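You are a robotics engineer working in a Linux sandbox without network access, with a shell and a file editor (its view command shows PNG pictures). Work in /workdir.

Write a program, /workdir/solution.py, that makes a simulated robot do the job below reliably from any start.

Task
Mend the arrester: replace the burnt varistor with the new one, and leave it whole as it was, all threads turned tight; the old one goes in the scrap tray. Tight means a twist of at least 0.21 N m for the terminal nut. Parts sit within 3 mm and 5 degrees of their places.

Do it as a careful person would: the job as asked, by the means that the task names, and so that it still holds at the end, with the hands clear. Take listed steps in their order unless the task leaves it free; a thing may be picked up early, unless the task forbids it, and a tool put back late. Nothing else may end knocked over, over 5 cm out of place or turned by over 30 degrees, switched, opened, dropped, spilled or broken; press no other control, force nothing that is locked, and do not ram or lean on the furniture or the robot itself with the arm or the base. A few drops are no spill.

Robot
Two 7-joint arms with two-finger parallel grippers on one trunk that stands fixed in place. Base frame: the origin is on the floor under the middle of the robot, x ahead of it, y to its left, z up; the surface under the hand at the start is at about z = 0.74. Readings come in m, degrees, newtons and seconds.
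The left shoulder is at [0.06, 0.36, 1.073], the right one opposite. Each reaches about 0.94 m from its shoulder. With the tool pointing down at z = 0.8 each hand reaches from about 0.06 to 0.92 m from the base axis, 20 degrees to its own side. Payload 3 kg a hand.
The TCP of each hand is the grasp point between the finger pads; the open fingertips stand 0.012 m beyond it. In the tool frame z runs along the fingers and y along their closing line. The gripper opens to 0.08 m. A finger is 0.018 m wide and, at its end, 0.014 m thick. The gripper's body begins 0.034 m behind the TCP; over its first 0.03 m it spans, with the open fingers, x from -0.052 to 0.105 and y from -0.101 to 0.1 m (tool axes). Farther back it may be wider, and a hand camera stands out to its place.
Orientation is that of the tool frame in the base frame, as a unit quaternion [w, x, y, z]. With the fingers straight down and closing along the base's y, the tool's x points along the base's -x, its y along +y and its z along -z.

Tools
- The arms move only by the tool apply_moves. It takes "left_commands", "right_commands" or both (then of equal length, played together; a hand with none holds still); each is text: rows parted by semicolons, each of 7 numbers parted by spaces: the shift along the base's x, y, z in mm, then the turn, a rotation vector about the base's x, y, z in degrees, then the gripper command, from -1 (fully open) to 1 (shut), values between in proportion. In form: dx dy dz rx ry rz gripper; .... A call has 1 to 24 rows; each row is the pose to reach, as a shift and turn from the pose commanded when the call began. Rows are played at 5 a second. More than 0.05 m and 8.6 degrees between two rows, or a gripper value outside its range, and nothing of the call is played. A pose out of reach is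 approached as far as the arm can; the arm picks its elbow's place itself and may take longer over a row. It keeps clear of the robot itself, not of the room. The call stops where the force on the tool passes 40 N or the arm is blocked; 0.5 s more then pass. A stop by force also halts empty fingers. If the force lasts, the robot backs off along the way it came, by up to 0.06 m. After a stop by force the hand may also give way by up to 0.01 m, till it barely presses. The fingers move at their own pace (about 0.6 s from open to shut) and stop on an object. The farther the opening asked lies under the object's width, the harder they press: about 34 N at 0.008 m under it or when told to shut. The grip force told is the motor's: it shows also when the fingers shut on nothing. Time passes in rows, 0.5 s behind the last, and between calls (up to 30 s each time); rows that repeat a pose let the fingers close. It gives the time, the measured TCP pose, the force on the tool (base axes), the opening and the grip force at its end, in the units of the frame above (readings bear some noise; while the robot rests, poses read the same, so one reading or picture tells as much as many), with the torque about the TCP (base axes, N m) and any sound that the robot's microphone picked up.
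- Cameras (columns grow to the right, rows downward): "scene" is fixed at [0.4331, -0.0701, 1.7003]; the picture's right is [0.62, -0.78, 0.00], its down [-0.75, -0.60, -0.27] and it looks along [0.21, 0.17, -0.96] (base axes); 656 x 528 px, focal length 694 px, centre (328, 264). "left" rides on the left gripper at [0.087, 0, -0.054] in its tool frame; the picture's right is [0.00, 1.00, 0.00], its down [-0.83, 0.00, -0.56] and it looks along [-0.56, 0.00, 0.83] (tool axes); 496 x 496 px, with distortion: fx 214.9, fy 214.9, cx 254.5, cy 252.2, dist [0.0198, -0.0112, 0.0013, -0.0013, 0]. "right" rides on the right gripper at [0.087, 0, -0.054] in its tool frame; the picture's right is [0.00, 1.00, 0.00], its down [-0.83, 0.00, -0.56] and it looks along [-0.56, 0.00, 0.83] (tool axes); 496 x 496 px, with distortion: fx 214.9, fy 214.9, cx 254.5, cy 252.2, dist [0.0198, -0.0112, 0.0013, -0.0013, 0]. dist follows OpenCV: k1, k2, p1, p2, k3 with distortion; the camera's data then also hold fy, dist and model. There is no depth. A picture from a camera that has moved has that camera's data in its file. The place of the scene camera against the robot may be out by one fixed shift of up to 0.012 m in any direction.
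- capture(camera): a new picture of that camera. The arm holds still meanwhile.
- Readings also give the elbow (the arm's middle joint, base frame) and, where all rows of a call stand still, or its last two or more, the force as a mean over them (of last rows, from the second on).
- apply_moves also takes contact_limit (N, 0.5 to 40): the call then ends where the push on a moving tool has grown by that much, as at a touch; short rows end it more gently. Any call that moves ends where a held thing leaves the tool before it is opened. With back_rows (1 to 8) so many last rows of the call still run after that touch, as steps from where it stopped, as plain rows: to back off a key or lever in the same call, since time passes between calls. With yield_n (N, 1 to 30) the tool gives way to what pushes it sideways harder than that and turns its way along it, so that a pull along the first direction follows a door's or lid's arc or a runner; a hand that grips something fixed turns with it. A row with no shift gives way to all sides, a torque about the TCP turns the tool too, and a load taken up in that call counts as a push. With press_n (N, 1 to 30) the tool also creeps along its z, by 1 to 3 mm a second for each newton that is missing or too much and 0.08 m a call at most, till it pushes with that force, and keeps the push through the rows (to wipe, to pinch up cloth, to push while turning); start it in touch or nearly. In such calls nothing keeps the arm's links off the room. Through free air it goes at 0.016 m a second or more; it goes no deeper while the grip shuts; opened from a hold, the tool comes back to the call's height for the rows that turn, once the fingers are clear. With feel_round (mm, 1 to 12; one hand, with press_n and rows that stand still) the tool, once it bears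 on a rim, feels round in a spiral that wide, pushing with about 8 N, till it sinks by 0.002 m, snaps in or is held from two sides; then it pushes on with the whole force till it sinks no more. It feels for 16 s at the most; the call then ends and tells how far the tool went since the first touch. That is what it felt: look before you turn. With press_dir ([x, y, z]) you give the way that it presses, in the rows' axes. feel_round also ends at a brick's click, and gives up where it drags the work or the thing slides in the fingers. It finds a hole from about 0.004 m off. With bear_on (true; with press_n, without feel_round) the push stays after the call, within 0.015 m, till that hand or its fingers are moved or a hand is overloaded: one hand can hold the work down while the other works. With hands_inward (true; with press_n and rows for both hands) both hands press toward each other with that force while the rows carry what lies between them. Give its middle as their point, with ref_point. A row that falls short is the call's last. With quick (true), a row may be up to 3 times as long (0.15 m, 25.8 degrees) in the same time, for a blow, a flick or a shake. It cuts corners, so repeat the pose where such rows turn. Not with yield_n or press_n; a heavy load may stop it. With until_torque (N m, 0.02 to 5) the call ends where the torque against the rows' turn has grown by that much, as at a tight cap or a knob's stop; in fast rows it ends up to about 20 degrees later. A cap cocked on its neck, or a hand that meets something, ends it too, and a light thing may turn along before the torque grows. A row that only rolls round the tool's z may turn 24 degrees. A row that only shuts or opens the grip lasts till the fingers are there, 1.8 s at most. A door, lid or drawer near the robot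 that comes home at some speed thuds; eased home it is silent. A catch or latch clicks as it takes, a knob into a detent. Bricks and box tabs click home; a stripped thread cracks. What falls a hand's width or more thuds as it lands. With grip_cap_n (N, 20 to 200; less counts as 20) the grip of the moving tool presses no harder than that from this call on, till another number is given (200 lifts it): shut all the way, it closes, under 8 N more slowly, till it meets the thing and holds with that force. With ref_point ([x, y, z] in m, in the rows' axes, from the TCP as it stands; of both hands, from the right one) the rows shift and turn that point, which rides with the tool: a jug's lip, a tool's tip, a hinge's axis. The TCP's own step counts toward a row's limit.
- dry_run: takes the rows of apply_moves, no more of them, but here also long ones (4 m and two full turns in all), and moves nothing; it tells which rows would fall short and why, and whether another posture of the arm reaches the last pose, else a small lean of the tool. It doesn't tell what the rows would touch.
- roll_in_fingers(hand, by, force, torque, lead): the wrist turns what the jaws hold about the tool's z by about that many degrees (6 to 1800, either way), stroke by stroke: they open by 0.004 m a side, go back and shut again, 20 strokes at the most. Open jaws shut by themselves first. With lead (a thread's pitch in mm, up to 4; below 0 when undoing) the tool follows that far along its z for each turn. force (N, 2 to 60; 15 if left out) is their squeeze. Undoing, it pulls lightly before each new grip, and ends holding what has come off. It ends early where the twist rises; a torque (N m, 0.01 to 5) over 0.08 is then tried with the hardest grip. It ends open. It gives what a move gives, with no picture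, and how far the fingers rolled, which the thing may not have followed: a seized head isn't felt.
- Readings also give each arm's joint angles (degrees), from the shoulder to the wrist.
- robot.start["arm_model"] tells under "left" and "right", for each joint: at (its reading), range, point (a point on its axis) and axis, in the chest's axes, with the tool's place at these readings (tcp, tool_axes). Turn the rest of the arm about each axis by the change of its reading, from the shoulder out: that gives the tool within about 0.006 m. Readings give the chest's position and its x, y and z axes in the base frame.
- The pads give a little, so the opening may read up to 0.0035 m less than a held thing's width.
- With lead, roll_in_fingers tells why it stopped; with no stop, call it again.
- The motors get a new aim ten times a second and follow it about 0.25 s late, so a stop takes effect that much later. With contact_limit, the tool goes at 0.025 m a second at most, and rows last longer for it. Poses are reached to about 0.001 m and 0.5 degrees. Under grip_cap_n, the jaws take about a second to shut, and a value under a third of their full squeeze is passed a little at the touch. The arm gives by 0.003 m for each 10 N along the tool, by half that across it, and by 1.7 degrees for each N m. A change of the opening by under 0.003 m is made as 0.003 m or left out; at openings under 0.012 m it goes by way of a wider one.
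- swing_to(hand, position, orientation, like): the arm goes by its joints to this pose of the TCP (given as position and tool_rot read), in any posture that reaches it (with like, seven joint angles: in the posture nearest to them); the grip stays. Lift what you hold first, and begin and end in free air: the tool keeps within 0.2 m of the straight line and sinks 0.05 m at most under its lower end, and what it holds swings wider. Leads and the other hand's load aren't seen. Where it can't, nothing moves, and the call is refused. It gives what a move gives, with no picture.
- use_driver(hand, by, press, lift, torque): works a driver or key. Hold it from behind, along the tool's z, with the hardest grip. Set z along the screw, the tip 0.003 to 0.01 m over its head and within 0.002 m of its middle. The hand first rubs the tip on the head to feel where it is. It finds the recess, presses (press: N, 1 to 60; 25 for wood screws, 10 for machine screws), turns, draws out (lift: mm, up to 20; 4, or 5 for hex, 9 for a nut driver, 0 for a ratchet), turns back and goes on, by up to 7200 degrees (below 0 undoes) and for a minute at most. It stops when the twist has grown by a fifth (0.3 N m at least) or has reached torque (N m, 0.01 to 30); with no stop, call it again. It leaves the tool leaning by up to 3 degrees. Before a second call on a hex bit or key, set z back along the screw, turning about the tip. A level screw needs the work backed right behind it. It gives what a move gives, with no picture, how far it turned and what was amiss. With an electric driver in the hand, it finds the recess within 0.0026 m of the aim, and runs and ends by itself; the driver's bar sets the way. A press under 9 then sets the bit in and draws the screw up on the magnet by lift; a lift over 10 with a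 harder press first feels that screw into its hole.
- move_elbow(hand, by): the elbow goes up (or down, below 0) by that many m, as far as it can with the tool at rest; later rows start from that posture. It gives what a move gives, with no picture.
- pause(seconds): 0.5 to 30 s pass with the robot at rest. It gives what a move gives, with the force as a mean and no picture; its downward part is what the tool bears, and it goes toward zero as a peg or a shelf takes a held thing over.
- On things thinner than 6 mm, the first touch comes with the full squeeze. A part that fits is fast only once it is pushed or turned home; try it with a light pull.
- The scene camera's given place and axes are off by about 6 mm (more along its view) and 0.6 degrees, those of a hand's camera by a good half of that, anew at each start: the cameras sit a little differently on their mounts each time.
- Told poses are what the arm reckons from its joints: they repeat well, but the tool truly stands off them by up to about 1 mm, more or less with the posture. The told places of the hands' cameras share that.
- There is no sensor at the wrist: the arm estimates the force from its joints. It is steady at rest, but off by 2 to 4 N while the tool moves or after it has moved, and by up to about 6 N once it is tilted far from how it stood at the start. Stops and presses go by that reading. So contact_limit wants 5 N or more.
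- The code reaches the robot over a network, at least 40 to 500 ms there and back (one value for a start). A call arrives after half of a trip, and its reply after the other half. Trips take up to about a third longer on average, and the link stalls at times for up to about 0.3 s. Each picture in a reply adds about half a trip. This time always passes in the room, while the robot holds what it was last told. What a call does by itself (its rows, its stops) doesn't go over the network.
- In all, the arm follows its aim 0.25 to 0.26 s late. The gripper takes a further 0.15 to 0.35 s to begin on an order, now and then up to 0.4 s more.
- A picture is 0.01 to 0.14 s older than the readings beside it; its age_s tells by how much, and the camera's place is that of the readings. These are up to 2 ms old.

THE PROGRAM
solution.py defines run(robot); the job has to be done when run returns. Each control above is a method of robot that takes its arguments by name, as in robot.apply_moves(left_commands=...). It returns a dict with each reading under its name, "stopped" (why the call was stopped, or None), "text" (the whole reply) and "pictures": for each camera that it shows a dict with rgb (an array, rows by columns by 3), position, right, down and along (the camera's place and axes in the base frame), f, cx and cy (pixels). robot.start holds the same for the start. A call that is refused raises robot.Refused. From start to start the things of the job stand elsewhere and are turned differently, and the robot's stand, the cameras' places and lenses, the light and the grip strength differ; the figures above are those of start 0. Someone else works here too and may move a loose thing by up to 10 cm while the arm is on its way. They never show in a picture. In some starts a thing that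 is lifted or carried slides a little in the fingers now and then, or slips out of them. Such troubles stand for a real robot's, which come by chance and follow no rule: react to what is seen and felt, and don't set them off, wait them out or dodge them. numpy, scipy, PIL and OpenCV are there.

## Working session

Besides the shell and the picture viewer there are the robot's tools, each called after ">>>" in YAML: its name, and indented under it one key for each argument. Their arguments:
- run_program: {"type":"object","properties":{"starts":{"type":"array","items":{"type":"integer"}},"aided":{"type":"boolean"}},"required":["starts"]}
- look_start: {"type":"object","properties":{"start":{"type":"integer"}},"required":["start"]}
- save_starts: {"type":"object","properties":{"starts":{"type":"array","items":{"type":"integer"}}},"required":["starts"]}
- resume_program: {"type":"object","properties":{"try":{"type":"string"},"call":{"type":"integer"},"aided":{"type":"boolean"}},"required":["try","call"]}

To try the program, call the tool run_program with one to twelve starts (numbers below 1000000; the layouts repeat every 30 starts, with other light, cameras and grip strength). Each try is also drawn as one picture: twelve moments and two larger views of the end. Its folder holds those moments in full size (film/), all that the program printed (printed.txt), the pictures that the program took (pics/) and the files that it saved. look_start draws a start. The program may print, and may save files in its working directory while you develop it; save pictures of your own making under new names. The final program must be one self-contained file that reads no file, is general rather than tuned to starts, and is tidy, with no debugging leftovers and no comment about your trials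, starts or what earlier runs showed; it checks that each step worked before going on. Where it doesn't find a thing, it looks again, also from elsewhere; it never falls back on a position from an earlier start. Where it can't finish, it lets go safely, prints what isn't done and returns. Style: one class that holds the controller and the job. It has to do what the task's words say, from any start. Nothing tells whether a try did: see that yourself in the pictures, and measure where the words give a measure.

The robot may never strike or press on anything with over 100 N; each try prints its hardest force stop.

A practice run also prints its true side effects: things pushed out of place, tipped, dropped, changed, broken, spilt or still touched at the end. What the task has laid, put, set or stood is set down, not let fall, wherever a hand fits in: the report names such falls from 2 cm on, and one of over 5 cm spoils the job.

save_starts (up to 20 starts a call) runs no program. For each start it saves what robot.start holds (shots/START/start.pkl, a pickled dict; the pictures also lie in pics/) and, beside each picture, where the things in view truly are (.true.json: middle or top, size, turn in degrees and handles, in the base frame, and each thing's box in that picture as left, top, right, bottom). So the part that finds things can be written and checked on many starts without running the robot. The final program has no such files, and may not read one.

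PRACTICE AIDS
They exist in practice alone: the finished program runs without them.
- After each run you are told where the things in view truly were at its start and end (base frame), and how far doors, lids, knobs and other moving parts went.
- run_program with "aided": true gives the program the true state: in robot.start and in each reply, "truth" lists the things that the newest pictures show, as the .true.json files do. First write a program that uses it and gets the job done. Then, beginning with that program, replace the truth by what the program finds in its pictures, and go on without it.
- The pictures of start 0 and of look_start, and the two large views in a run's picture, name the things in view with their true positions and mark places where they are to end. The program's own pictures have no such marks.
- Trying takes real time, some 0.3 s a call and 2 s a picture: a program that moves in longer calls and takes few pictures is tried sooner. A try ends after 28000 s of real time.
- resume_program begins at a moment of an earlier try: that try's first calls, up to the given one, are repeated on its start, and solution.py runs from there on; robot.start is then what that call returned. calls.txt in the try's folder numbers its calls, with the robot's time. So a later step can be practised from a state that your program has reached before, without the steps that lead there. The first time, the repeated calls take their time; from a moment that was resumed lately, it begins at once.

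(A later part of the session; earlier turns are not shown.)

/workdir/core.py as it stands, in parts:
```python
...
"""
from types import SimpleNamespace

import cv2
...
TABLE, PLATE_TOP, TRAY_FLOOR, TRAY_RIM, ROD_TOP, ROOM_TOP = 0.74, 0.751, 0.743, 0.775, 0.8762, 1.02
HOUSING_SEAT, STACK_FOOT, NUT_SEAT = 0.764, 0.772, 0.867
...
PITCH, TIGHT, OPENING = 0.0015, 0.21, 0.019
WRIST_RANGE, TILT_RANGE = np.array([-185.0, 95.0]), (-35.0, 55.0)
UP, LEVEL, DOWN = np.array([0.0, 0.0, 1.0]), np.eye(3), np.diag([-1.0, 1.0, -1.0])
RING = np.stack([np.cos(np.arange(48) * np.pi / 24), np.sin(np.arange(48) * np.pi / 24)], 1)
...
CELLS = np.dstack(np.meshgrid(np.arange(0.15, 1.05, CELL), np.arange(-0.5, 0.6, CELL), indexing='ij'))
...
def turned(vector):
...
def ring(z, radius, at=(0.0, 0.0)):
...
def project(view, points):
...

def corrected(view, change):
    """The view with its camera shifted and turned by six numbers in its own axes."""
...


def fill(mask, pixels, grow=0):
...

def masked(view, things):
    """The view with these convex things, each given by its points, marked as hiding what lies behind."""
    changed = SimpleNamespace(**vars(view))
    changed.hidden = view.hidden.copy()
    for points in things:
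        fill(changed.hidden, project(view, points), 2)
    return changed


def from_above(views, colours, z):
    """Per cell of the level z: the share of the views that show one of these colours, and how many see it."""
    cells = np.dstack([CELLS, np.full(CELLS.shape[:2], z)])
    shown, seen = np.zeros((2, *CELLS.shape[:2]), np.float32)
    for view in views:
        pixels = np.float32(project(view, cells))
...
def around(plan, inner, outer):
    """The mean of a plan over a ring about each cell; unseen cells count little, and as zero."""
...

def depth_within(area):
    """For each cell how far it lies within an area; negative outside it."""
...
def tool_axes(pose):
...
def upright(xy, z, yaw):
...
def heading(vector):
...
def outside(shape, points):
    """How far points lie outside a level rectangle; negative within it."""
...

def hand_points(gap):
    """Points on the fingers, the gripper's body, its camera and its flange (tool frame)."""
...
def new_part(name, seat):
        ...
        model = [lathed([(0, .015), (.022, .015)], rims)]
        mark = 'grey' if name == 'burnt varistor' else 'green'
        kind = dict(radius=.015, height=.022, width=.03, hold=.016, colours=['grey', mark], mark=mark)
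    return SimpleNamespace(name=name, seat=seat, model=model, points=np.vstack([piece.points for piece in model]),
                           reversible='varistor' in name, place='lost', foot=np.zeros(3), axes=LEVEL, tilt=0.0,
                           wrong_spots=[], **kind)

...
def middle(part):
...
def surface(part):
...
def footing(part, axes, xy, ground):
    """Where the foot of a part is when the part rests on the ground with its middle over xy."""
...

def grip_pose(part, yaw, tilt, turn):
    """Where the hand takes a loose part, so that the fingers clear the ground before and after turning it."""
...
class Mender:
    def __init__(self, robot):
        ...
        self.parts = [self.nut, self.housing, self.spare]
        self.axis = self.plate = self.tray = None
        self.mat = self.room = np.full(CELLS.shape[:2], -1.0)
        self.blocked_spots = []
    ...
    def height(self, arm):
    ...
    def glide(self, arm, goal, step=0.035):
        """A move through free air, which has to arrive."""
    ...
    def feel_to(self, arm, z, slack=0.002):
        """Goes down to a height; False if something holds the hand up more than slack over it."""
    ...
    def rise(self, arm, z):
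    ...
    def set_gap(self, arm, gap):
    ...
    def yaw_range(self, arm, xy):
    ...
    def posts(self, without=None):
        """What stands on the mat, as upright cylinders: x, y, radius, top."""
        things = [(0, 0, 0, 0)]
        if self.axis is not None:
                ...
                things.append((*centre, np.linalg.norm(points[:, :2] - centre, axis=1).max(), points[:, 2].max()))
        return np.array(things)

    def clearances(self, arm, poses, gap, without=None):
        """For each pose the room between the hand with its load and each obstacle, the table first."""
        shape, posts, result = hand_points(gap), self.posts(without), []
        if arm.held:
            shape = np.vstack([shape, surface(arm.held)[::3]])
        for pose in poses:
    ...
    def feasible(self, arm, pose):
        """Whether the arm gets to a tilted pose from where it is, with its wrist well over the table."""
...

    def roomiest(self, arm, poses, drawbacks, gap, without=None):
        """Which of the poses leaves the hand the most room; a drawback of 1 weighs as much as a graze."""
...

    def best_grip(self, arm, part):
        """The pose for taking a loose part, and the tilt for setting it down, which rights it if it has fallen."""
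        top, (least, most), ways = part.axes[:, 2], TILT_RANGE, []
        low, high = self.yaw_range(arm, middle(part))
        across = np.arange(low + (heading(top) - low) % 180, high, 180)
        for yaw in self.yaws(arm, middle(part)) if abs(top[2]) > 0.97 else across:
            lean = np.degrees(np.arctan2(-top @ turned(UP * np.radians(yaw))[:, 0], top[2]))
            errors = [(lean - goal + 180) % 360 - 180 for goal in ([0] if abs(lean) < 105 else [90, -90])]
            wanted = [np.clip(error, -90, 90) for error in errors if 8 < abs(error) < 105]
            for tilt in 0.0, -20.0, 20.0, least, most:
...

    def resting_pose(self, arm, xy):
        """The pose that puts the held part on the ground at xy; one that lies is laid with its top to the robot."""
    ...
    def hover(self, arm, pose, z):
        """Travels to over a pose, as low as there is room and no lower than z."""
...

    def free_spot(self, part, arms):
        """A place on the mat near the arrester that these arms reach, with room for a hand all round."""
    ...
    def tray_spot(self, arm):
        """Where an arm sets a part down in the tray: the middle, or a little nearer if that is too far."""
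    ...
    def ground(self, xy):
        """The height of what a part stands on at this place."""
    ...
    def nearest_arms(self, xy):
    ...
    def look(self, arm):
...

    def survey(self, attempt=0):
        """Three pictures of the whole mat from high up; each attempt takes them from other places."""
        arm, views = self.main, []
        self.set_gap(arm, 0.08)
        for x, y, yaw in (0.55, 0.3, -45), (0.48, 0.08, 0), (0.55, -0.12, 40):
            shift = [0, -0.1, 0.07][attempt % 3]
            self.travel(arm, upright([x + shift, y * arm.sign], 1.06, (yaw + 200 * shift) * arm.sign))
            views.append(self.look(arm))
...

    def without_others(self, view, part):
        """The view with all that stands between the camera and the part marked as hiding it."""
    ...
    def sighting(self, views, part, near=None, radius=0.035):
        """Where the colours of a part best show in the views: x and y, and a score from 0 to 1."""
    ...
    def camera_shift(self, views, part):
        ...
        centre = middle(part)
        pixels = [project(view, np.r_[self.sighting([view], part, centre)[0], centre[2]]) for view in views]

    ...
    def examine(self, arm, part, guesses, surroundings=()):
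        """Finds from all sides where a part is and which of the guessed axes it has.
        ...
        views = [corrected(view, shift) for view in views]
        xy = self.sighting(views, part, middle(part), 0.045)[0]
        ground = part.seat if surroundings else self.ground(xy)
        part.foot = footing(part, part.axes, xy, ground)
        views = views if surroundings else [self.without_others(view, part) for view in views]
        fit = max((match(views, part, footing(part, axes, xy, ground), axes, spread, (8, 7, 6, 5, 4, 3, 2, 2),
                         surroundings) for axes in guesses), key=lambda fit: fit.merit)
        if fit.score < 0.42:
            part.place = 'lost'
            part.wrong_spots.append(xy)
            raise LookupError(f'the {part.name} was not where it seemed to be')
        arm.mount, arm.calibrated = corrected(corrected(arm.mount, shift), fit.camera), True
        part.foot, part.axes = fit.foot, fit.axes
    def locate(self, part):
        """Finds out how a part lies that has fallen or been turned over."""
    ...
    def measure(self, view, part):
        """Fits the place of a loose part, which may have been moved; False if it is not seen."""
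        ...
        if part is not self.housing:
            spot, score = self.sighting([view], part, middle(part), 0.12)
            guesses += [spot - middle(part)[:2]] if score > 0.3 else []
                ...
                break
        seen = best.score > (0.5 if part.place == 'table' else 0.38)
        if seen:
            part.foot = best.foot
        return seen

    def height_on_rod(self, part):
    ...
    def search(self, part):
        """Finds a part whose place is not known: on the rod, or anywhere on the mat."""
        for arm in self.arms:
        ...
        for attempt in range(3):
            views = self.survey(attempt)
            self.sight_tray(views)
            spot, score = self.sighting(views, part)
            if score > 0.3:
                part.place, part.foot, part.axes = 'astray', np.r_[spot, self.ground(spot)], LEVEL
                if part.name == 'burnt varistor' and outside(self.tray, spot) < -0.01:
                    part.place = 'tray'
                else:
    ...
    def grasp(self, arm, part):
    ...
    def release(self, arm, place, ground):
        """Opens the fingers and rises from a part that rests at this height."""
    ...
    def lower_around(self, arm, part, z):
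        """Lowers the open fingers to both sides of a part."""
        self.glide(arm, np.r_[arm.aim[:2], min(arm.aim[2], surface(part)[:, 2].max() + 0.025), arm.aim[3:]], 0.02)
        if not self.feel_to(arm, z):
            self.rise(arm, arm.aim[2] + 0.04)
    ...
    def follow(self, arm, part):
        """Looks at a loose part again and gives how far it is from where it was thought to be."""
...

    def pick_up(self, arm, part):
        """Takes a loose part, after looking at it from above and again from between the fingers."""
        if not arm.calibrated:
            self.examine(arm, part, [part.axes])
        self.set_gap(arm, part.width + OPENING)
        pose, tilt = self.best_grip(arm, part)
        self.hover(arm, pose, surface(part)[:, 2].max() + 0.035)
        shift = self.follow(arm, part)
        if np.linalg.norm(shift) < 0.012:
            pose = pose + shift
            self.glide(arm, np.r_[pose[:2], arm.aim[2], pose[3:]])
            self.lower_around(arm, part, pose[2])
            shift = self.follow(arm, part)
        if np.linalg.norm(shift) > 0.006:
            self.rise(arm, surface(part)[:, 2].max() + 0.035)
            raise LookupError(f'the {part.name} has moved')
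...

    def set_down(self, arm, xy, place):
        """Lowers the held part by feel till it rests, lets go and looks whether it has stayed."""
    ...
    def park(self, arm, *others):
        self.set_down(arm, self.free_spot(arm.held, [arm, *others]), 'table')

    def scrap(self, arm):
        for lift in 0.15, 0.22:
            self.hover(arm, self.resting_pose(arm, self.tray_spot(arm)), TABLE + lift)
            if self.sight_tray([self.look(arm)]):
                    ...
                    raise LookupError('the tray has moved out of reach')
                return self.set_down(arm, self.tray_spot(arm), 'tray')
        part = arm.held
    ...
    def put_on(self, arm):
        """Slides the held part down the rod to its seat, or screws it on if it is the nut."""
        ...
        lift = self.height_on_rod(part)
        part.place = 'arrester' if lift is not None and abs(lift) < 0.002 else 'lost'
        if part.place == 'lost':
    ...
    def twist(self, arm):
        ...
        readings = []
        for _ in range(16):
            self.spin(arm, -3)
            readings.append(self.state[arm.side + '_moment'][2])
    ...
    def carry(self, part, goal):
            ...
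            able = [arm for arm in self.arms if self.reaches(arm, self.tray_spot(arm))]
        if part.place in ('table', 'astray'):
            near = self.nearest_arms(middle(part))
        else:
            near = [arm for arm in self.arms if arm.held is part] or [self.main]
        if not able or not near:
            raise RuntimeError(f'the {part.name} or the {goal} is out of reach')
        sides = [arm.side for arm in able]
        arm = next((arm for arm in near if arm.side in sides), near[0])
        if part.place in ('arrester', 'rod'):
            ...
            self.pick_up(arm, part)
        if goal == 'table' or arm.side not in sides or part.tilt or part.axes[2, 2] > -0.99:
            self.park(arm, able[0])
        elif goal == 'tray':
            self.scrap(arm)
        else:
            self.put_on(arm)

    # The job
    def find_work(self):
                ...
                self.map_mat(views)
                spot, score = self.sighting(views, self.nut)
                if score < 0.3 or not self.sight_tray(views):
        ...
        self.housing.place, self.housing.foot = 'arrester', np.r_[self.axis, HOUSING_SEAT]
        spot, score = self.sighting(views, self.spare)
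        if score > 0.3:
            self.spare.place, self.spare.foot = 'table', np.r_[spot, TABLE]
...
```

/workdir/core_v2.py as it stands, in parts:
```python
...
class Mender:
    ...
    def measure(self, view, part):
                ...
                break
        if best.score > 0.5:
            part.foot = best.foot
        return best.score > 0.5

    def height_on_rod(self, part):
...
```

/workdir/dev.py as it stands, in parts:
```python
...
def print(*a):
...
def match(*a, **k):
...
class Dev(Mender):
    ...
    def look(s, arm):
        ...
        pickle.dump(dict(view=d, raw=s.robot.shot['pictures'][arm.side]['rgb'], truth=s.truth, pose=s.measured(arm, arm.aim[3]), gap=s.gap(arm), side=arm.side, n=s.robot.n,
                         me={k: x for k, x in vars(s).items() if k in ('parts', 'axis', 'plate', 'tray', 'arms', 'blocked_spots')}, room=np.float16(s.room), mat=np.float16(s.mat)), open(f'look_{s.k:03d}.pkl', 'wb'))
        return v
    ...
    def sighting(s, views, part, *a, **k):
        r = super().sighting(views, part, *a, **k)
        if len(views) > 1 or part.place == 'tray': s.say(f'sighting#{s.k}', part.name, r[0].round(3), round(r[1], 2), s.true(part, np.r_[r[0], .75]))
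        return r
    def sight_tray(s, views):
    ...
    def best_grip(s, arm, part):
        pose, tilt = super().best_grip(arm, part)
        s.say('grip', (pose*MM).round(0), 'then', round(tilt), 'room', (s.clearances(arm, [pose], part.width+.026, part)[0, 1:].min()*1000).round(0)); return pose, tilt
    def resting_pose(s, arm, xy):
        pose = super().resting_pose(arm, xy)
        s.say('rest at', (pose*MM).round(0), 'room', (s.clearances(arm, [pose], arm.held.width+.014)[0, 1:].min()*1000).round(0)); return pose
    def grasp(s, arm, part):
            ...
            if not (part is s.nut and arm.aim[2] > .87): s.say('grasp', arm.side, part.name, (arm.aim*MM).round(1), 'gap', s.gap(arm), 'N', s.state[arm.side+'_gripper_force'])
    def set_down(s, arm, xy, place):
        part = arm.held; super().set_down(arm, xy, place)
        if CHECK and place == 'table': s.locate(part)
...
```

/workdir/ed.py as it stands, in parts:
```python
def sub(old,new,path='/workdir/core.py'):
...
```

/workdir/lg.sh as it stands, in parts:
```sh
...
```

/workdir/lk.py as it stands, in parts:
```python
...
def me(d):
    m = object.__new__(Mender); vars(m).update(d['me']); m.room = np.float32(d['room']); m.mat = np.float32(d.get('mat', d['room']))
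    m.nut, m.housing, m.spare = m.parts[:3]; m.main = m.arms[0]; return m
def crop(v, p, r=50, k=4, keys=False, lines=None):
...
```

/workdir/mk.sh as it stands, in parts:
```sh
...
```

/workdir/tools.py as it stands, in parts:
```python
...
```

```bash
cd /workdir && python - <<'E'
from ed import *
method('corrected','''def altered(thing, **changes):
    return SimpleNamespace(**{**vars(thing), **changes})


def corrected(view, change):
    """The view with its camera shifted and turned by six numbers in its own axes."""
    return altered(view, position=view.position + view.axes @ change[:3], axes=view.axes @ turned(change[3:]))
''')
method('masked','''def masked(view, things):
    """The view with these convex things, each given by its points, marked as hiding what lies behind."""
    hidden = view.hidden.copy()
    for points in things:
        fill(hidden, project(view, points), 2)
    return altered(view, hidden=hidden)


def news(view, earlier):
    """The view with its colours kept only where it differs from an earlier one from the same place."""
    now, then = (np.log(cv2.GaussianBlur(v.rgb, (0, 0), 1.0) + 0.05) for v in (view, earlier))
    differs = np.maximum(now - cv2.dilate(then, np.ones((5, 5))), cv2.erode(then, np.ones((5, 5))) - now).max(2) > 0.1
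    return altered(view, keys={colour: key & differs for colour, key in view.keys.items()})
''')
sub('''def grip_pose(part, yaw, tilt, turn):''','''def tilts_and_turns(part, yaw):
    """The tilts at which a hand can take a part, each with no turn or one that brings it nearer to upright."""
    top, (least, most) = part.axes[:, 2], TILT_RANGE
    lean = np.degrees(np.arctan2(-top @ turned(UP * np.radians(yaw))[:, 0], top[2]))
    errors = [(lean - goal + 180) % 360 - 180 for goal in ([0] if abs(lean) < 105 else [90, -90])]
    turns = [0.0] + [np.clip(error, -90, 90) for error in errors if 8 < abs(error) < 105 and not part.scrap]
    return [(tilt, turn) for tilt in (0.0, -20.0, 20.0, least, most) for turn in turns if least <= tilt + turn <= most]


def grip_pose(part, yaw, tilt, turn):''')
sub("""                           reversible='varistor' in name, place='lost', foot=np.zeros(3), axes=LEVEL, tilt=0.0,
                           wrong_spots=[], **kind)""","""                           reversible='varistor' in name, scrap='burnt' in name, place='lost', foot=np.zeros(3),
                           axes=LEVEL, tilt=0.0, wrong_spots=[], **kind)""")
sub("mark = 'grey' if name == 'burnt varistor' else 'green'","mark = 'grey' if 'burnt' in name else 'green'")
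sub('''def hand_points(gap):''','''@lru_cache
def hand_points(gap):''')
sub("from types import SimpleNamespace\n","from functools import lru_cache\nfrom types import SimpleNamespace\n")
sub("""        if arm.held:
            shape = np.vstack""","""        if arm.held and not without:
            shape = np.vstack""")
method('roomiest','''    def roomiest(self, arm, part, plans, drawbacks):
        """Which plan, a list of poses at a part, leaves the most room; a drawback of 1 weighs as much as a graze."""
        room = np.maximum(self.clearances(arm, np.vstack(plans), part.width + OPENING, part)[:, 1:], -0.3)
        crowding = (np.exp(-room / 0.005) + 0.1 * np.exp(-room / 0.02)).sum(1)
        crowding = np.add.reduceat(crowding, np.cumsum([0] + [len(plan) for plan in plans[:-1]]))
        for k in np.argsort(crowding + drawbacks + [1e-4 * abs(plan[0][3] - arm.aim[3]) for plan in plans]):
            if all(pose[4] == 0 or self.feasible(arm, pose) for pose in plans[k]):
                return k
        raise LookupError(f'the {arm.side} arm has no posture for this')

    def yaws_across(self, arm, xy, direction):
        """The yaws at which the fingers close across a direction."""
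        low, high = self.yaw_range(arm, xy)
        return np.arange(low + (direction - low) % 180, high, 180)
''')
method('best_grip','''    def best_grip(self, arm, part):
        """The pose for taking a loose part, and the tilt for setting it down, which rights it if it has fallen."""
        top, xy = part.axes[:, 2], middle(part)[:2]
        yaws = self.yaws(arm, xy) if abs(top[2]) > 0.97 else self.yaws_across(arm, xy, heading(top))
        ways = [(yaw, tilt, turn) for yaw in yaws for tilt, turn in tilts_and_turns(part, yaw)]
        drawbacks = [0.7 * (turn == 0) + 0.3 * (tilt != 0) + 0.02 * (tilt > 50) for _, tilt, turn in ways]
        yaw, tilt, turn = ways[self.roomiest(arm, part, [[grip_pose(part, *way)] for way in ways], drawbacks)]
        return grip_pose(part, yaw, tilt, turn), tilt + turn
''')
method('resting_pose','''    def resting_pose(self, arm, spots):
        """The pose that puts the held part down on one of the spots, with room for righting it if it needs that."""
        part, plans, drawbacks = arm.held, [], []
        for xy in spots:
            for yaw in self.yaws(arm, xy)[::2 if len(spots) > 1 else 1]:
                axes = tool_axes([0, 0, 0, yaw, part.tilt, 0])
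                pose = np.r_[xy, self.ground(xy) - (surface(part) @ axes[2]).min(), yaw, part.tilt, 0]
                laid = altered(part, foot=pose[:3] + axes @ part.foot, axes=axes @ part.axes)
                grips = [[grip_pose(laid, later, tilt, turn)] for later in self.yaws_across(arm, xy, yaw)
                         for tilt, turn in tilts_and_turns(laid, later) if turn]
                for grip in grips or [[]]:
                    plans.append([pose] + grip)
                    drawbacks.append(0.1 * (xy - arm.shoulder[:2]) @ laid.axes[:2, 2])
        return plans[self.roomiest(arm, part, plans, drawbacks)][0]
''')
method('free_spot','''    def free_spots(self, part, arms):
        """Places on the mat that these arms reach: a near one for an upright part, else a choice of them."""
        spots, depth = CELLS[::4, ::4].reshape(-1, 2), self.mat[::4, ::4].ravel()
        distance, plain = np.linalg.norm(spots - self.axis, axis=1), part.tilt == 0 and part.axes[2, 2] < -0.99
        margins = [distance - 0.135, depth - (0.09 if plain else 0.06), outside(self.tray, spots) - 0.05 - part.radius]
        margins += [0.75 - np.linalg.norm(spots - arm.shoulder[:2], axis=1) for arm in arms]
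        margins += [np.linalg.norm(spots - spot, axis=1) - 0.08 for spot in self.blocked_spots]
        for other in self.parts:
            if other is not part and other.place in ('table', 'astray'):
                needed = 0.125 if 'housing' in (part.name, other.name) else 0.08
                margins.append(np.linalg.norm(spots - middle(other)[:2], axis=1) - needed)
        lack = -np.minimum(margins, 0).sum(0)
        if plain:
            return [spots[np.argmin(10 * lack + distance - 0.3 * np.minimum(depth, 0.2))]]
        spots = spots[lack < lack.min() + 0.005]
        return spots[::len(spots) // 60 + 1]
''')
method('set_down','''    def set_down(self, arm, spots, place):
        """Lowers the held part by feel till it rests, lets go and looks whether it has stayed."""
        part, pose = arm.held, self.resting_pose(arm, spots)
        self.hover(arm, pose, pose[2] + 0.019)
        self.feel_to(arm, pose[2] - 0.006, 0.008)
        if not -0.0045 < self.height(arm) - pose[2] < 0.014:
            self.rise(arm, arm.aim[2] + 0.02)
            self.blocked_spots.append(pose[:2])
            raise LookupError(f'the {part.name} found no firm ground')
        self.release(arm, place, self.ground(pose[:2]))
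        if place == 'tray':
            if self.sighting([self.look(arm)], part, pose[:2], 0.03)[1] < 0.3:
                part.place = 'lost'
                raise LookupError(f'the {part.name} does not show in the tray')
        elif pose[4] or part.axes[2, 2] < 0.99:
            self.locate(part)
        else:
            self.follow(arm, part)
''')
sub("self.free_spot(arm.held, [arm, *others])","self.free_spots(arm.held, [arm, *others])")
sub("self.resting_pose(arm, self.tray_spot(arm))","self.resting_pose(arm, [self.tray_spot(arm)])")
sub("self.set_down(arm, self.tray_spot(arm), 'tray')","self.set_down(arm, [self.tray_spot(arm)], 'tray')")
sub("""        self.glide(arm, np.r_[arm.aim[:2], min(arm.aim[2], surface(part)[:, 2].max() + 0.025), arm.aim[3:]], 0.02)
""","")
method('pick_up','''    def pick_up(self, arm, part):
        """Takes a loose part; a parked one is looked at from above, and again from between the fingers."""
        if not arm.calibrated:
            self.examine(arm, part, [part.axes])
        self.set_gap(arm, part.width + OPENING)
        pose, tilt = self.best_grip(arm, part)
        self.hover(arm, pose, surface(part)[:, 2].max() + 0.03)
        pose += self.follow(arm, part, 0.012)
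        self.glide(arm, np.r_[pose[:2], arm.aim[2], pose[3:]])
        self.lower_around(arm, part, pose[2])
        self.glide(arm, pose + self.follow(arm, part, 0.006))
        self.grasp(arm, part)
        part.tilt = tilt
        self.rise(arm, pose[2] + 0.02)
''')
method('follow','''    def follow(self, arm, part, most=1.0):
        """Looks at a parked part again and gives how far it is from where it was thought to be, as a pose."""
        before = part.foot
        if part.place == 'table' and not self.measure(self.look(arm), part):
            part.place = 'lost'
            raise LookupError(f'the {part.name} is not where it was')
        if np.linalg.norm(part.foot - before) > most:
            raise LookupError(f'the {part.name} has moved')
        return np.r_[part.foot - before, 0, 0, 0]
''')
sub("""        seen = best.score > (0.5 if part.place == 'table' else 0.38)
        if seen:
            part.foot = best.foot
        return seen
""","""        if best.score > 0.5:
            part.foot = best.foot
        return best.score > 0.5
""")
sub("""        if goal == 'table' or arm.side not in sides or part.tilt or part.axes[2, 2] > -0.99:
            self.park(arm, able[0])
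        elif goal == 'tray':
            self.scrap(arm)
        else:
            self.put_on(arm)
""","""        if goal == 'tray' and arm.side in sides:
            self.scrap(arm)
        elif goal == 'arrester' and arm.side in sides and part.tilt == 0 and part.axes[2, 2] < -0.99:
            self.put_on(arm)
        else:
            self.park(arm, able[0])
""")
sub("for _ in range(16):\n            try:","for _ in range(24):\n            try:")
E
grep -n "def cross" -A10 core.py | head -14; ls runs/021_start23/look* | tail -3; ./lg.sh 021 23 | tail -8
```

```text
592:    def cross(self, arm, goal):
593-        height = self.clear_height(arm, np.linspace(arm.aim, goal, 20))
594-        self.rise(arm, height)
595-        if np.linalg.norm(goal[:2] - arm.aim[:2]) < 0.01 and abs(arm.aim[4]) < 1 and not arm.held \
596-                and abs(goal[3] - arm.aim[3]) > 30:
597-            self.spin(arm, goal[3] - arm.aim[3])
598-        self.glide(arm, np.r_[goal[:2], max(height, goal[2]), goal[3:]])
599-        self.glide(arm, goal, 0.02)
600-
601-    def rest(self, arm):
602-        home = upright([0.4, 0.45 * arm.sign], 1.12, 0.0)
runs/021_start23/look_036.pkl
runs/021_start23/look_037.pkl
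runs/021_start23/look_038.pkl
[174 307s] rest at [460. 110. 759. 34. 55. 0.] room 12.0
[176 314s] play {} [469.4 112.9 877.7 -52.6 8.9 0.1] F [0.7, -2.1, 1.5] gap 0.0 18 the held thing left the tool M
[176 314s] SOUND ['heard: thud']
Trying again: the nut slipped out of the fingers.
[184 326s] sighting#32 nut [0.6 0.05] 0.07 err [ 259.8 -298.2 1. ] tilt 180 yaw -123
[190 335s] sighting#35 nut [ 0.74 -0.16] 0.08 err [ 403.5 -504.5 1. ] tilt 180 yaw -123
[196 345s] sighting#38 nut [0.6 0.05] 0.07 err [ 259.8 -298.2 1. ] tilt 180 yaw -123
Giving up: the nut is nowhere to be seen. Not done: open the arrester, scrap the burnt varistor, fit the new varistor, close the arrester, tighten the nut.
```

```bash
cd /workdir && python - <<'E'
from ed import *
sub("things = [(0, 0, 0, 0)]","things = []")
sub("        return np.array(things)\n","        return np.reshape(things, (-1, 4))\n")
sub('''def depth_within(area):''','''def near(xy, radius):
    return np.linalg.norm(CELLS - xy[:2], axis=2) < radius


def depth_within(area):''')
method('without_others','''    def without_others(self, view, part, only_nearer=True):
        """The view with the other known things masked, or those of them that may stand in front of the part."""
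        posts = self.posts(part)
        apart = np.linalg.norm(np.vstack([middle(part)[:2], posts[:, :2]]) - view.position[:2], axis=1)
        posts = posts[apart[1:] < apart[0] - 0.012] if only_nearer else posts
        return masked(view, [np.vstack([ring(TABLE, r, (x, y)), ring(top, r, (x, y))]) for x, y, r, top in posts])
''')
method('sighting','''    def sighting(self, views, part, area):
        """Where in an area of the plan the colours of a part best show: x and y, and a score from 0 to 1."""
        z = NUT_SEAT + 0.01 if self.axis is None else TABLE + min(part.radius, part.height / 2)
        views, size = [self.without_others(view, part, False) for view in views], np.hypot(part.radius, part.height / 2)
        share, seen = from_above(views, part.colours, z)
        filled = around((share ** 2, seen), 0, 0.9 * part.radius) * area
        score = filled - around((share ** 2, seen), size + 0.006, size + 0.016)
        score *= np.minimum(around(from_above(views, [part.mark], z), 0, size) / 0.05, 1)
        for spot in part.wrong_spots:
            score[near(spot, 0.025)] *= 0.7
        filled *= near(CELLS.reshape(-1, 2)[score.argmax()], 0.8 * size)
        return CELLS[filled > filled.max() - 0.08].mean(0), float(score.max())
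''')
sub("self.sighting([view], part, centre)[0]","self.sighting([view], part, near(centre, 0.035))[0]")
sub("self.sighting([view], part, middle(part), 0.12)","self.sighting([view], part, near(middle(part), 0.12))")
sub("self.sighting([self.look(arm)], part, pose[:2], 0.03)","self.sighting([self.look(arm)], part, near(pose, 0.03))")
sub("spot, score = self.sighting(views, self.nut)","spot, score = self.sighting(views, self.nut, self.mat > 0.04)")
sub("""        spot, score = self.sighting(views, self.spare)
""","""        self.first_survey, self.first_views = attempt, views
        spot, score = self.sighting(views, self.spare, self.mat > 0)
""")
sub("""        self.axis = self.plate = self.tray = None
""","""        self.axis = self.plate = self.tray = self.first_survey = self.first_views = None
""")
sub("""        xy = self.sighting(views, part, middle(part), 0.045)[0]
        ground = part.seat if surroundings else self.ground(xy)
        part.foot = footing(part, part.axes, xy, ground)
        views = views if surroundings else [self.without_others(view, part) for view in views]
        fit = max((match(views, part, footing(part, axes, xy, ground), axes, spread, (8, 7, 6, 5, 4, 3, 2, 2),
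                         surroundings) for axes in guesses), key=lambda fit: fit.merit)
        if fit.score < 0.42:
            part.place = 'lost'
            part.wrong_spots.append(xy)
            raise LookupError(f'the {part.name} was not where it seemed to be')
""","""        spots = self.sighting(views, part, near(middle(part), 0.045))[0], middle(part)[:2]
        views = [self.without_others(view, part) for view in views]
        for xy in spots:
            ground = part.seat if surroundings else self.ground(xy)
            fit = max((match(views, part, footing(part, axes, xy, ground), axes, spread, (8, 7, 6, 5, 4, 3, 2, 2),
                             surroundings) for axes in guesses), key=lambda fit: fit.merit)
            if fit.score > 0.5:
                break
        else:
            part.place = 'lost'
            part.wrong_spots.append(xy)
            raise LookupError(f'the {part.name} was not where it seemed to be')
""")
sub("""        arm, views = self.main, []
        self.set_gap(arm, 0.08)""","""        arm, views = self.arms[0], []
        self.set_gap(arm, 0.08)""")
sub("upright([x + shift, y * arm.sign], 1.06, (yaw + 200 * shift) * arm.sign)","upright([x + shift, y], 1.06, yaw + 200 * shift)")
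sub("def survey(self, attempt=0):","def survey(self, attempt):")
sub("""            views = self.survey(attempt)
            self.sight_tray(views)
            spot, score = self.sighting(views, part)
            if score > 0.3:
                part.place, part.foot, part.axes = 'astray', np.r_[spot, self.ground(spot)], LEVEL
                if part.name == 'burnt varistor' and outside(self.tray, spot) < -0.01:
""","""            views, area = self.survey(self.first_survey + attempt), (self.mat > 0) & ~near(self.axis, 0.07)
            self.sight_tray(views)
            if attempt == 0:
                views, area = list(map(news, views, self.first_views)), self.mat > -0.15
            spot, score = self.sighting(views, part, area)
            if score > 0.3:
                part.place, part.foot, part.axes = 'astray', np.r_[spot, self.ground(spot)], LEVEL
                if part.scrap and outside(self.tray, spot) < -0.01:
""")
sub('''"""Finds a part whose place is not known: on the rod, or anywhere on the mat."""''','''"""Finds a lost part: on the rod, by what has changed since the first survey, or by its colours alone."""''')
sub("""        if part.place in ('table', 'astray'):
            near = self.nearest_arms(middle(part))
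        else:
            near = [arm for arm in self.arms if arm.held is part] or [self.main]
        if not able or not near:""","""        if part.place in ('table', 'astray'):
            close = self.nearest_arms(middle(part))
        else:
            close = [arm for arm in self.arms if arm.held is part] or [self.main]
        if not able or not close:""")
sub("arm = next((arm for arm in near if arm.side in sides), near[0])","arm = next((arm for arm in close if arm.side in sides), close[0])")
sub("if k in ('parts', 'axis', 'plate', 'tray', 'arms', 'blocked_spots')","if k in ('parts', 'axis', 'plate', 'tray', 'arms', 'blocked_spots', 'first_survey')",'dev.py')
sub("    def set_down(s, arm, xy, place):\n        part = arm.held; super().set_down(arm, xy, place)","    def set_down(s, arm, xy, place):\n        part = arm.held; super().set_down(arm, xy, place)",'dev.py')
sub("if len(views) > 1 or part.place == 'tray': s.say","if len(views) == 3 or part.place == 'tray': s.say",'dev.py')
sub("m.nut, m.housing, m.spare = m.parts[:3]; m.main","[vars(p).setdefault('scrap', 'burnt' in p.name) for p in m.parts]; m.nut, m.housing, m.spare = m.parts[:3]; m.main",'lk.py')
E
cat > t9.py <<'E'
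from lk import *
ims=[]
for run,s,k,idx,name in ('021',23,32,0,'terminal nut'),('020',15,25,1,'arrester housing'):
    D=[L(run,s,j) for j in (k-2,k-1,k)]; m=me(D[-1]); part=m.parts[idx]; part.wrong_spots=[]
    V=[news(d['v'],L(run,s,j)['v']) for d,j in zip(D,(1,2,3))]
    print(m.sighting(V,part,m.mat>-.15),[t['centre'] for d in D for t in tru(d,name)][:1])
    for v in V:
        im=(v.rgb*255).astype(np.uint8)//2; c=np.any([v.keys[k] for k in ('grey','gold','green')],0); im[c]=(255,0,255); ims.append(im[:400])
save('v/a.png',cv2.resize(grid(ims,3),None,fx=.8,fy=.8,interpolation=cv2.INTER_AREA))
E
python t9.py
```

```text
(array([0.3405    , 0.34783333]), 0.9105478525161743) [[0.339, 0.347, 0.749]]
(array([0.77339888, 0.17115169]), 0.9464881420135498) [[0.775, 0.171, 0.791]]
```

View /workdir/v/a.png

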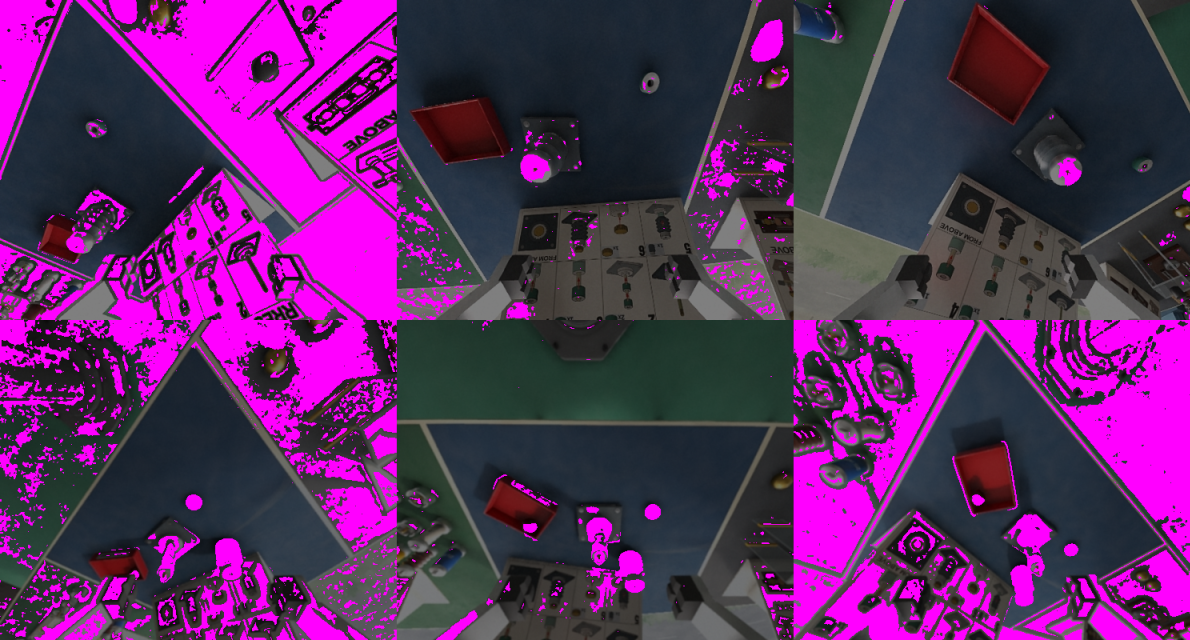

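```bash
cd /workdir && python - <<'E'
from ed import *
sub("""    differs = np.maximum(now - cv2.dilate(then, np.ones((5, 5))), cv2.erode(then, np.ones((5, 5))) - now).max(2) > 0.1
""","""    now -= np.median(now - then, axis=(0, 1))
    differs = np.maximum(now - cv2.dilate(then, np.ones((5, 5))), cv2.erode(then, np.ones((5, 5))) - now).max(2) > 0.1
""")
E
python t9.py
```

```text
(array([0.3405    , 0.34783333]), 0.9105478525161743) [[0.339, 0.347, 0.749]]
(array([0.77473404, 0.17066489]), 0.9529093503952026) [[0.775, 0.171, 0.791]]
```

View /workdir/v/a.png

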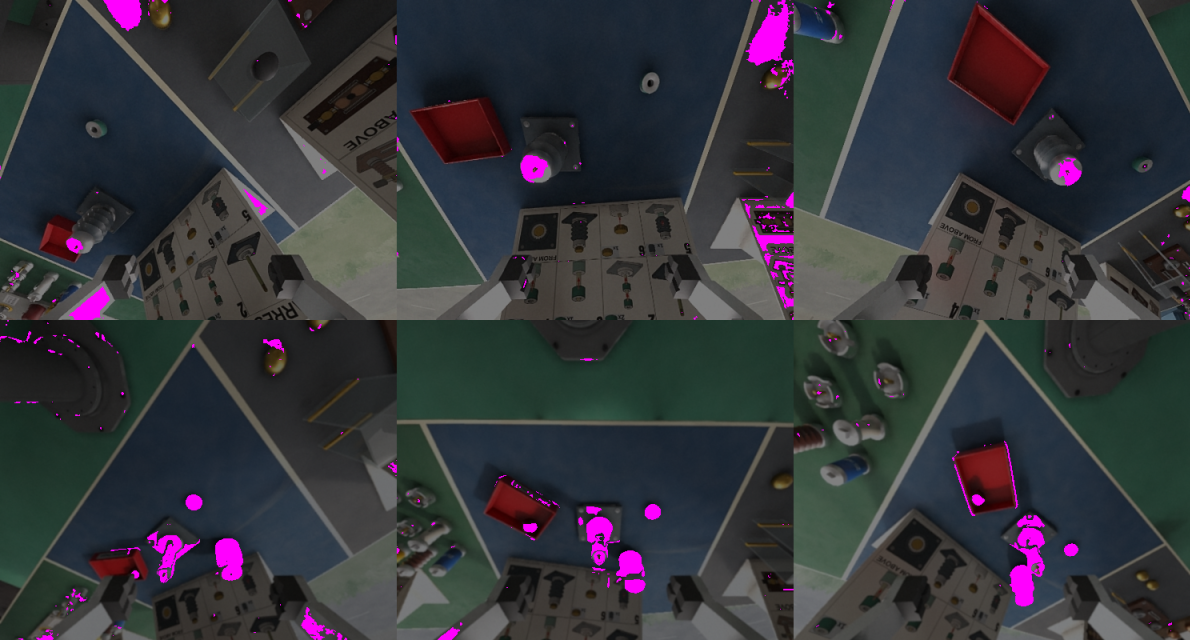

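```bash
cd /workdir && for s in 20 21 26; do echo "=== $s"; ./lg.sh 021 $s 170 | grep -E "twist|start thread|on rod|press_n|Trying|SLID|M$|examine#.*(housing|varistor)" ; done
```

```text
=== 20
[115 218s] examine#17 left housing [520.3 119.6 791.2] [('0/60', 0.76, 367), ('177/-126', 0.26, -259)] err [ 0.3 -0.4 0.2] tilt 0 yaw -89
[142 267s] examine#23 left varistor [689.5 209.6 750.5] [('0/72', 0.82, 213), ('81/82', 0.36, -40)] err [ 0.5 0.6 -0.5] tilt 0 yaw -80
[176 332s] play {'press_n': 8, 'feel_round': 4} [ 649.9 81.3 841.6 -100.6 0. 0.2] F [-1.4, -0.6, 1.8] gap 0.03 3 the force on the tool passed its limit at 40 N (the readi
[180 335s] on rod#28 new varistor -2.2 score 0.74 err [-0.7 -0.3 0. ] tilt 0 yaw -49
Trying again: the new varistor does not sit on its seat.
[182 338s] on rod#29 new varistor -1.5 score 0.74 err [-0.7 -0.3 0. ] tilt 0 yaw -49
[201 373s] on rod#32 varistor -0.6 score 0.71 err [ 0.3 -0.3 0. ] tilt 0 yaw -80
[220 410s] on rod#35 housing -0.7 score 0.78 err [-0.7 -0.3 0.5] tilt 0 yaw -90
[233 438s] start thread [162.0]
[235 446s] play {'press_n': 5} [ 650.3 80. 888.3 -210.5 0.1 -0.1] F [-1.1, 0.7, 4.4] gap 0.031 
[291 562s] twist 0.33 [-91.0]
[309 582s] twist -0.03 [-91.0]
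[312 584s] on rod#38 nut -0.4 score 0.89 err [ 0.3 -0.3 0. ] tilt 0 yaw -91
=== 21
[115 215s] examine#17 left housing [559.8 180.2 792.1] [('0/-25', 0.74, 342), ('176/162', 0.25, -271)] err [-0.2 0.2 1.1] tilt 0 yaw -80
[142 263s] examine#23 left varistor [719.4 40.1 751.1] [('0/157', 0.81, 204), ('100/78', 0.33, -54)] err [-0.6 0.1 0.1] tilt 0 yaw -110
[178 329s] on rod#28 new varistor -1.3 score 0.8 err [-0.4 0. 0. ] tilt 0 yaw 28
[196 361s] on rod#31 varistor 0.0 score 0.7 err [-0.4 1. 0. ] tilt 0 yaw -110
[216 399s] on rod#34 housing -0.1 score 0.78 err [-0.4 -1. 0.5] tilt 0 yaw -80
[231 429s] start thread [171.0]
[233 436s] play {'press_n': 5} [ 699.8 180.1 888.3 -201.1 -0.2 0. ] F [0.7, -0.3, 2.8] gap 0.031 
[289 549s] twist 0.565 [-81.0]
[307 569s] twist 0.192 [-81.0]
[310 572s] on rod#37 nut 0.2 score 0.96 err [-0.4 0. 0. ] tilt 0 yaw -81
=== 26
[115 208s] examine#17 left housing [470.4 120.4 791.3] [('0/146', 0.68, 249), ('179/175', 0.24, -268)] err [0.4 0.4 0.3] tilt 0 yaw -90
[142 255s] examine#23 left varistor [630.7 259.4 750.8] [('1/177', 0.76, 163), ('104/84', 0.38, -27)] err [ 0.7 0.4 -0.2] tilt 0 yaw -49
[176 320s] play {'press_n': 8, 'feel_round': 4} [ 600.5 81.6 842.2 -102.8 -0.5 0.9] F [-1.3, 0.6, 3.2] gap 0.0298 3 it sank and bears again, or is held from two sides M
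[180 324s] on rod#28 new varistor -1.6 score 0.77 err [ 0.2 -0.3 0. ] tilt 0 yaw -6
[197 354s] on rod#31 varistor 0.4 score 0.78 err [0.2 0.7 0. ] tilt 0 yaw -49
[216 389s] on rod#34 housing -0.1 score 0.66 err [0.2 0.7 0.5] tilt 0 yaw -90
[227 412s] start thread [120.0]
[229 420s] play {'press_n': 5} [ 600.2 79.8 887.9 -212.7 0.1 -0.1] F [2.2, -1.6, 2.9] gap 0.0309 
[281 520s] twist 0.382 [-131.0]
[299 539s] twist 0.108 [-131.0]
[302 541s] on rod#37 nut -0.0 score 0.78 err [ 0.2 -0.3 0. ] tilt 0 yaw -131
```

```bash
cd /workdir && for s in 20 26 21; do echo "=== $s"; ./lg.sh 021 $s 200 | sed -n '/== carry new/,/on rod/p' ; done; ./lg.sh 021 20 400 | grep "passed its"
```

```text
=== 20
[159 298s] == carry new varistor table -> arrester
[160 301s] grip [ 707. -20. 756. -100. 0. 0.] then 0 room 15.0
[164 307s] measure#26 new varistor True [703.2 -20.9 751. ] 0/0 score 0.77 err [0.2 1.1 0. ] tilt 0 yaw -53
[168 313s] measure#27 new varistor True [703.2 -19.4 751. ] 0/0 score 0.59 err [0.2 2.6 0. ] tilt 0 yaw -53
[170 317s] grasp left new varistor [ 703.2 -19.4 755.9 -100.5 -0. -0.1] gap 0.03 N 36.6
[174 325s] play {'cl': 7} [ 651. 80.1 890.9 -100.6 0. 0.2] F [-2.2, -0.4, 1.1] gap 0.03 9 touch; line
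[175 327s] play {'cl': 7} [ 651. 80.2 890.8 -100.6 0. 0.2] F [-2.2, -0.4, 0.8] gap 0.03 3 touch; line
[176 332s] play {'press_n': 8, 'feel_round': 4} [ 649.9 81.3 841.6 -100.6 0. 0.2] F [-1.4, -0.6, 1.8] gap 0.03 3 the force on the tool passed its limit at 40 N (the readings are from after the stop) M
[180 335s] on rod#28 new varistor -2.2 score 0.74 err [-0.7 -0.3 0. ] tilt 0 yaw -49
=== 26
[159 285s] == carry new varistor table -> arrester
[160 287s] grip [ 658. 182. 756. -103. 0. 0.] then 0 room 15.0
[164 296s] measure#26 new varistor True [657.4 181.8 751. ] 0/0 score 0.8 err [0.4 0.8 0. ] tilt 0 yaw -7
[167 300s] measure#27 new varistor True [657.2 181.9 751. ] 0/0 score 0.86 err [0.2 0.9 0. ] tilt 0 yaw -7
[169 304s] grasp left new varistor [ 657.4 181.8 756. -102.7 0. 0. ] gap 0.0298 N 33.3
[173 312s] play {'cl': 7} [ 600.6 80.8 888.9 -102.7 -0.1 -0.1] F [0.2, 2.5, -1.2] gap 0.0298 10 touch; line
[174 314s] play {'cl': 7} [ 600.4 80.7 876. -102.7 -0.1 -0.2] F [-1.1, 2.9, 2.3] gap 0.0298 7 touch; line
[175 316s] play {'cl': 7} [ 600.6 80.7 876.1 -102.7 -0.1 -0.2] F [-0.7, 2.9, 1.7] gap 0.0298 3 touch; line
[176 320s] play {'press_n': 8, 'feel_round': 4} [ 600.5 81.6 842.2 -102.8 -0.5 0.9] F [-1.3, 0.6, 3.2] gap 0.0298 3 it sank and bears again, or is held from two sides M
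[180 324s] on rod#28 new varistor -1.6 score 0.77 err [ 0.2 -0.3 0. ] tilt 0 yaw -6
=== 21
[159 294s] == carry new varistor table -> arrester
[160 296s] grip [ 717. 327. 756. -141. 0. 0.] then 0 room 35.0
[164 304s] measure#26 new varistor True [719.3 319.6 751. ] 0/0 score 0.85 err [-0.7 -0.4 0. ] tilt 0 yaw 27
[168 310s] measure#27 new varistor True [719. 319.9 751. ] 0/0 score 0.68 err [-1. -0.1 0. ] tilt 0 yaw 27
[169 313s] grasp left new varistor [ 719.2 319.7 756. -140.8 -0. 0. ] gap 0.029 N 40.4
[178 329s] on rod#28 new varistor -1.3 score 0.8 err [-0.4 0. 0. ] tilt 0 yaw 28
[176 332s] play {'press_n': 8, 'feel_round': 4} [ 649.9 81.3 841.6 -100.6 0. 0.2] F [-1.4, -0.6, 1.8] gap 0.03 3 the force on the tool passed its limit at 40 N (the readings are from after the stop) M
```

```bash
cd /workdir && python - <<'E'
from ed import *
method('measure','''    def measure(self, views, part):
        """Fits the place of a parked part, which may have been moved; False if it is not seen."""
        spot, score = self.sighting(views[-1:], part, near(middle(part), 0.12))
        guesses = [np.zeros(2)] + ([spot - middle(part)[:2]] if score > 0.3 else [])
        views, fits = [self.without_others(view, part) for view in views], []
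        for shift in np.vstack([[0, 0], RING[::8] * 0.005, RING[4::8] * 0.011]):
            fits += [match(views, part, part.foot + [*guess + shift, 0], part.axes, [0.004] * 2) for guess in guesses]
            best = max(fits, key=lambda fit: fit.score)
            if best.score > 0.7:
                break
        if best.score > 0.5:
            part.foot = best.foot
        return best.score > 0.5
''')
method('follow','''    def follow(self, arm, part, views, most=1.0):
        """Adds a look at a parked part to the views and gives how far off it is, as a change of pose."""
        before = part.foot
        if part.place == 'table':
            views.append(self.look(arm))
            if not self.measure(views, part):
                part.place = 'lost'
                raise LookupError(f'the {part.name} is not where it was')
        if np.linalg.norm(part.foot - before) > most:
            raise LookupError(f'the {part.name} has moved')
        return np.r_[part.foot - before, 0, 0, 0]
''')
sub("        pose, tilt = self.best_grip(arm, part)\n        self.hover","        (pose, tilt), views = self.best_grip(arm, part), []\n        self.hover")
sub("self.follow(arm, part, 0.012)","self.follow(arm, part, views, 0.012)")
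sub("self.follow(arm, part, 0.006)","self.follow(arm, part, views, 0.004)")
sub("            self.follow(arm, part)\n","            self.follow(arm, part, [])\n")
sub("lift is not None and abs(lift) < 0.002","lift is not None and lift < 0.002")
sub("s.clearances(arm, [pose], arm.held.width+.014)","s.clearances(arm, [pose], arm.held.width+OPENING, arm.held)",'dev.py')
sub("part.width+.026","part.width+OPENING",'dev.py')
E
./mk.sh dev 1 0.6 nut
```

```text
(no output)
```

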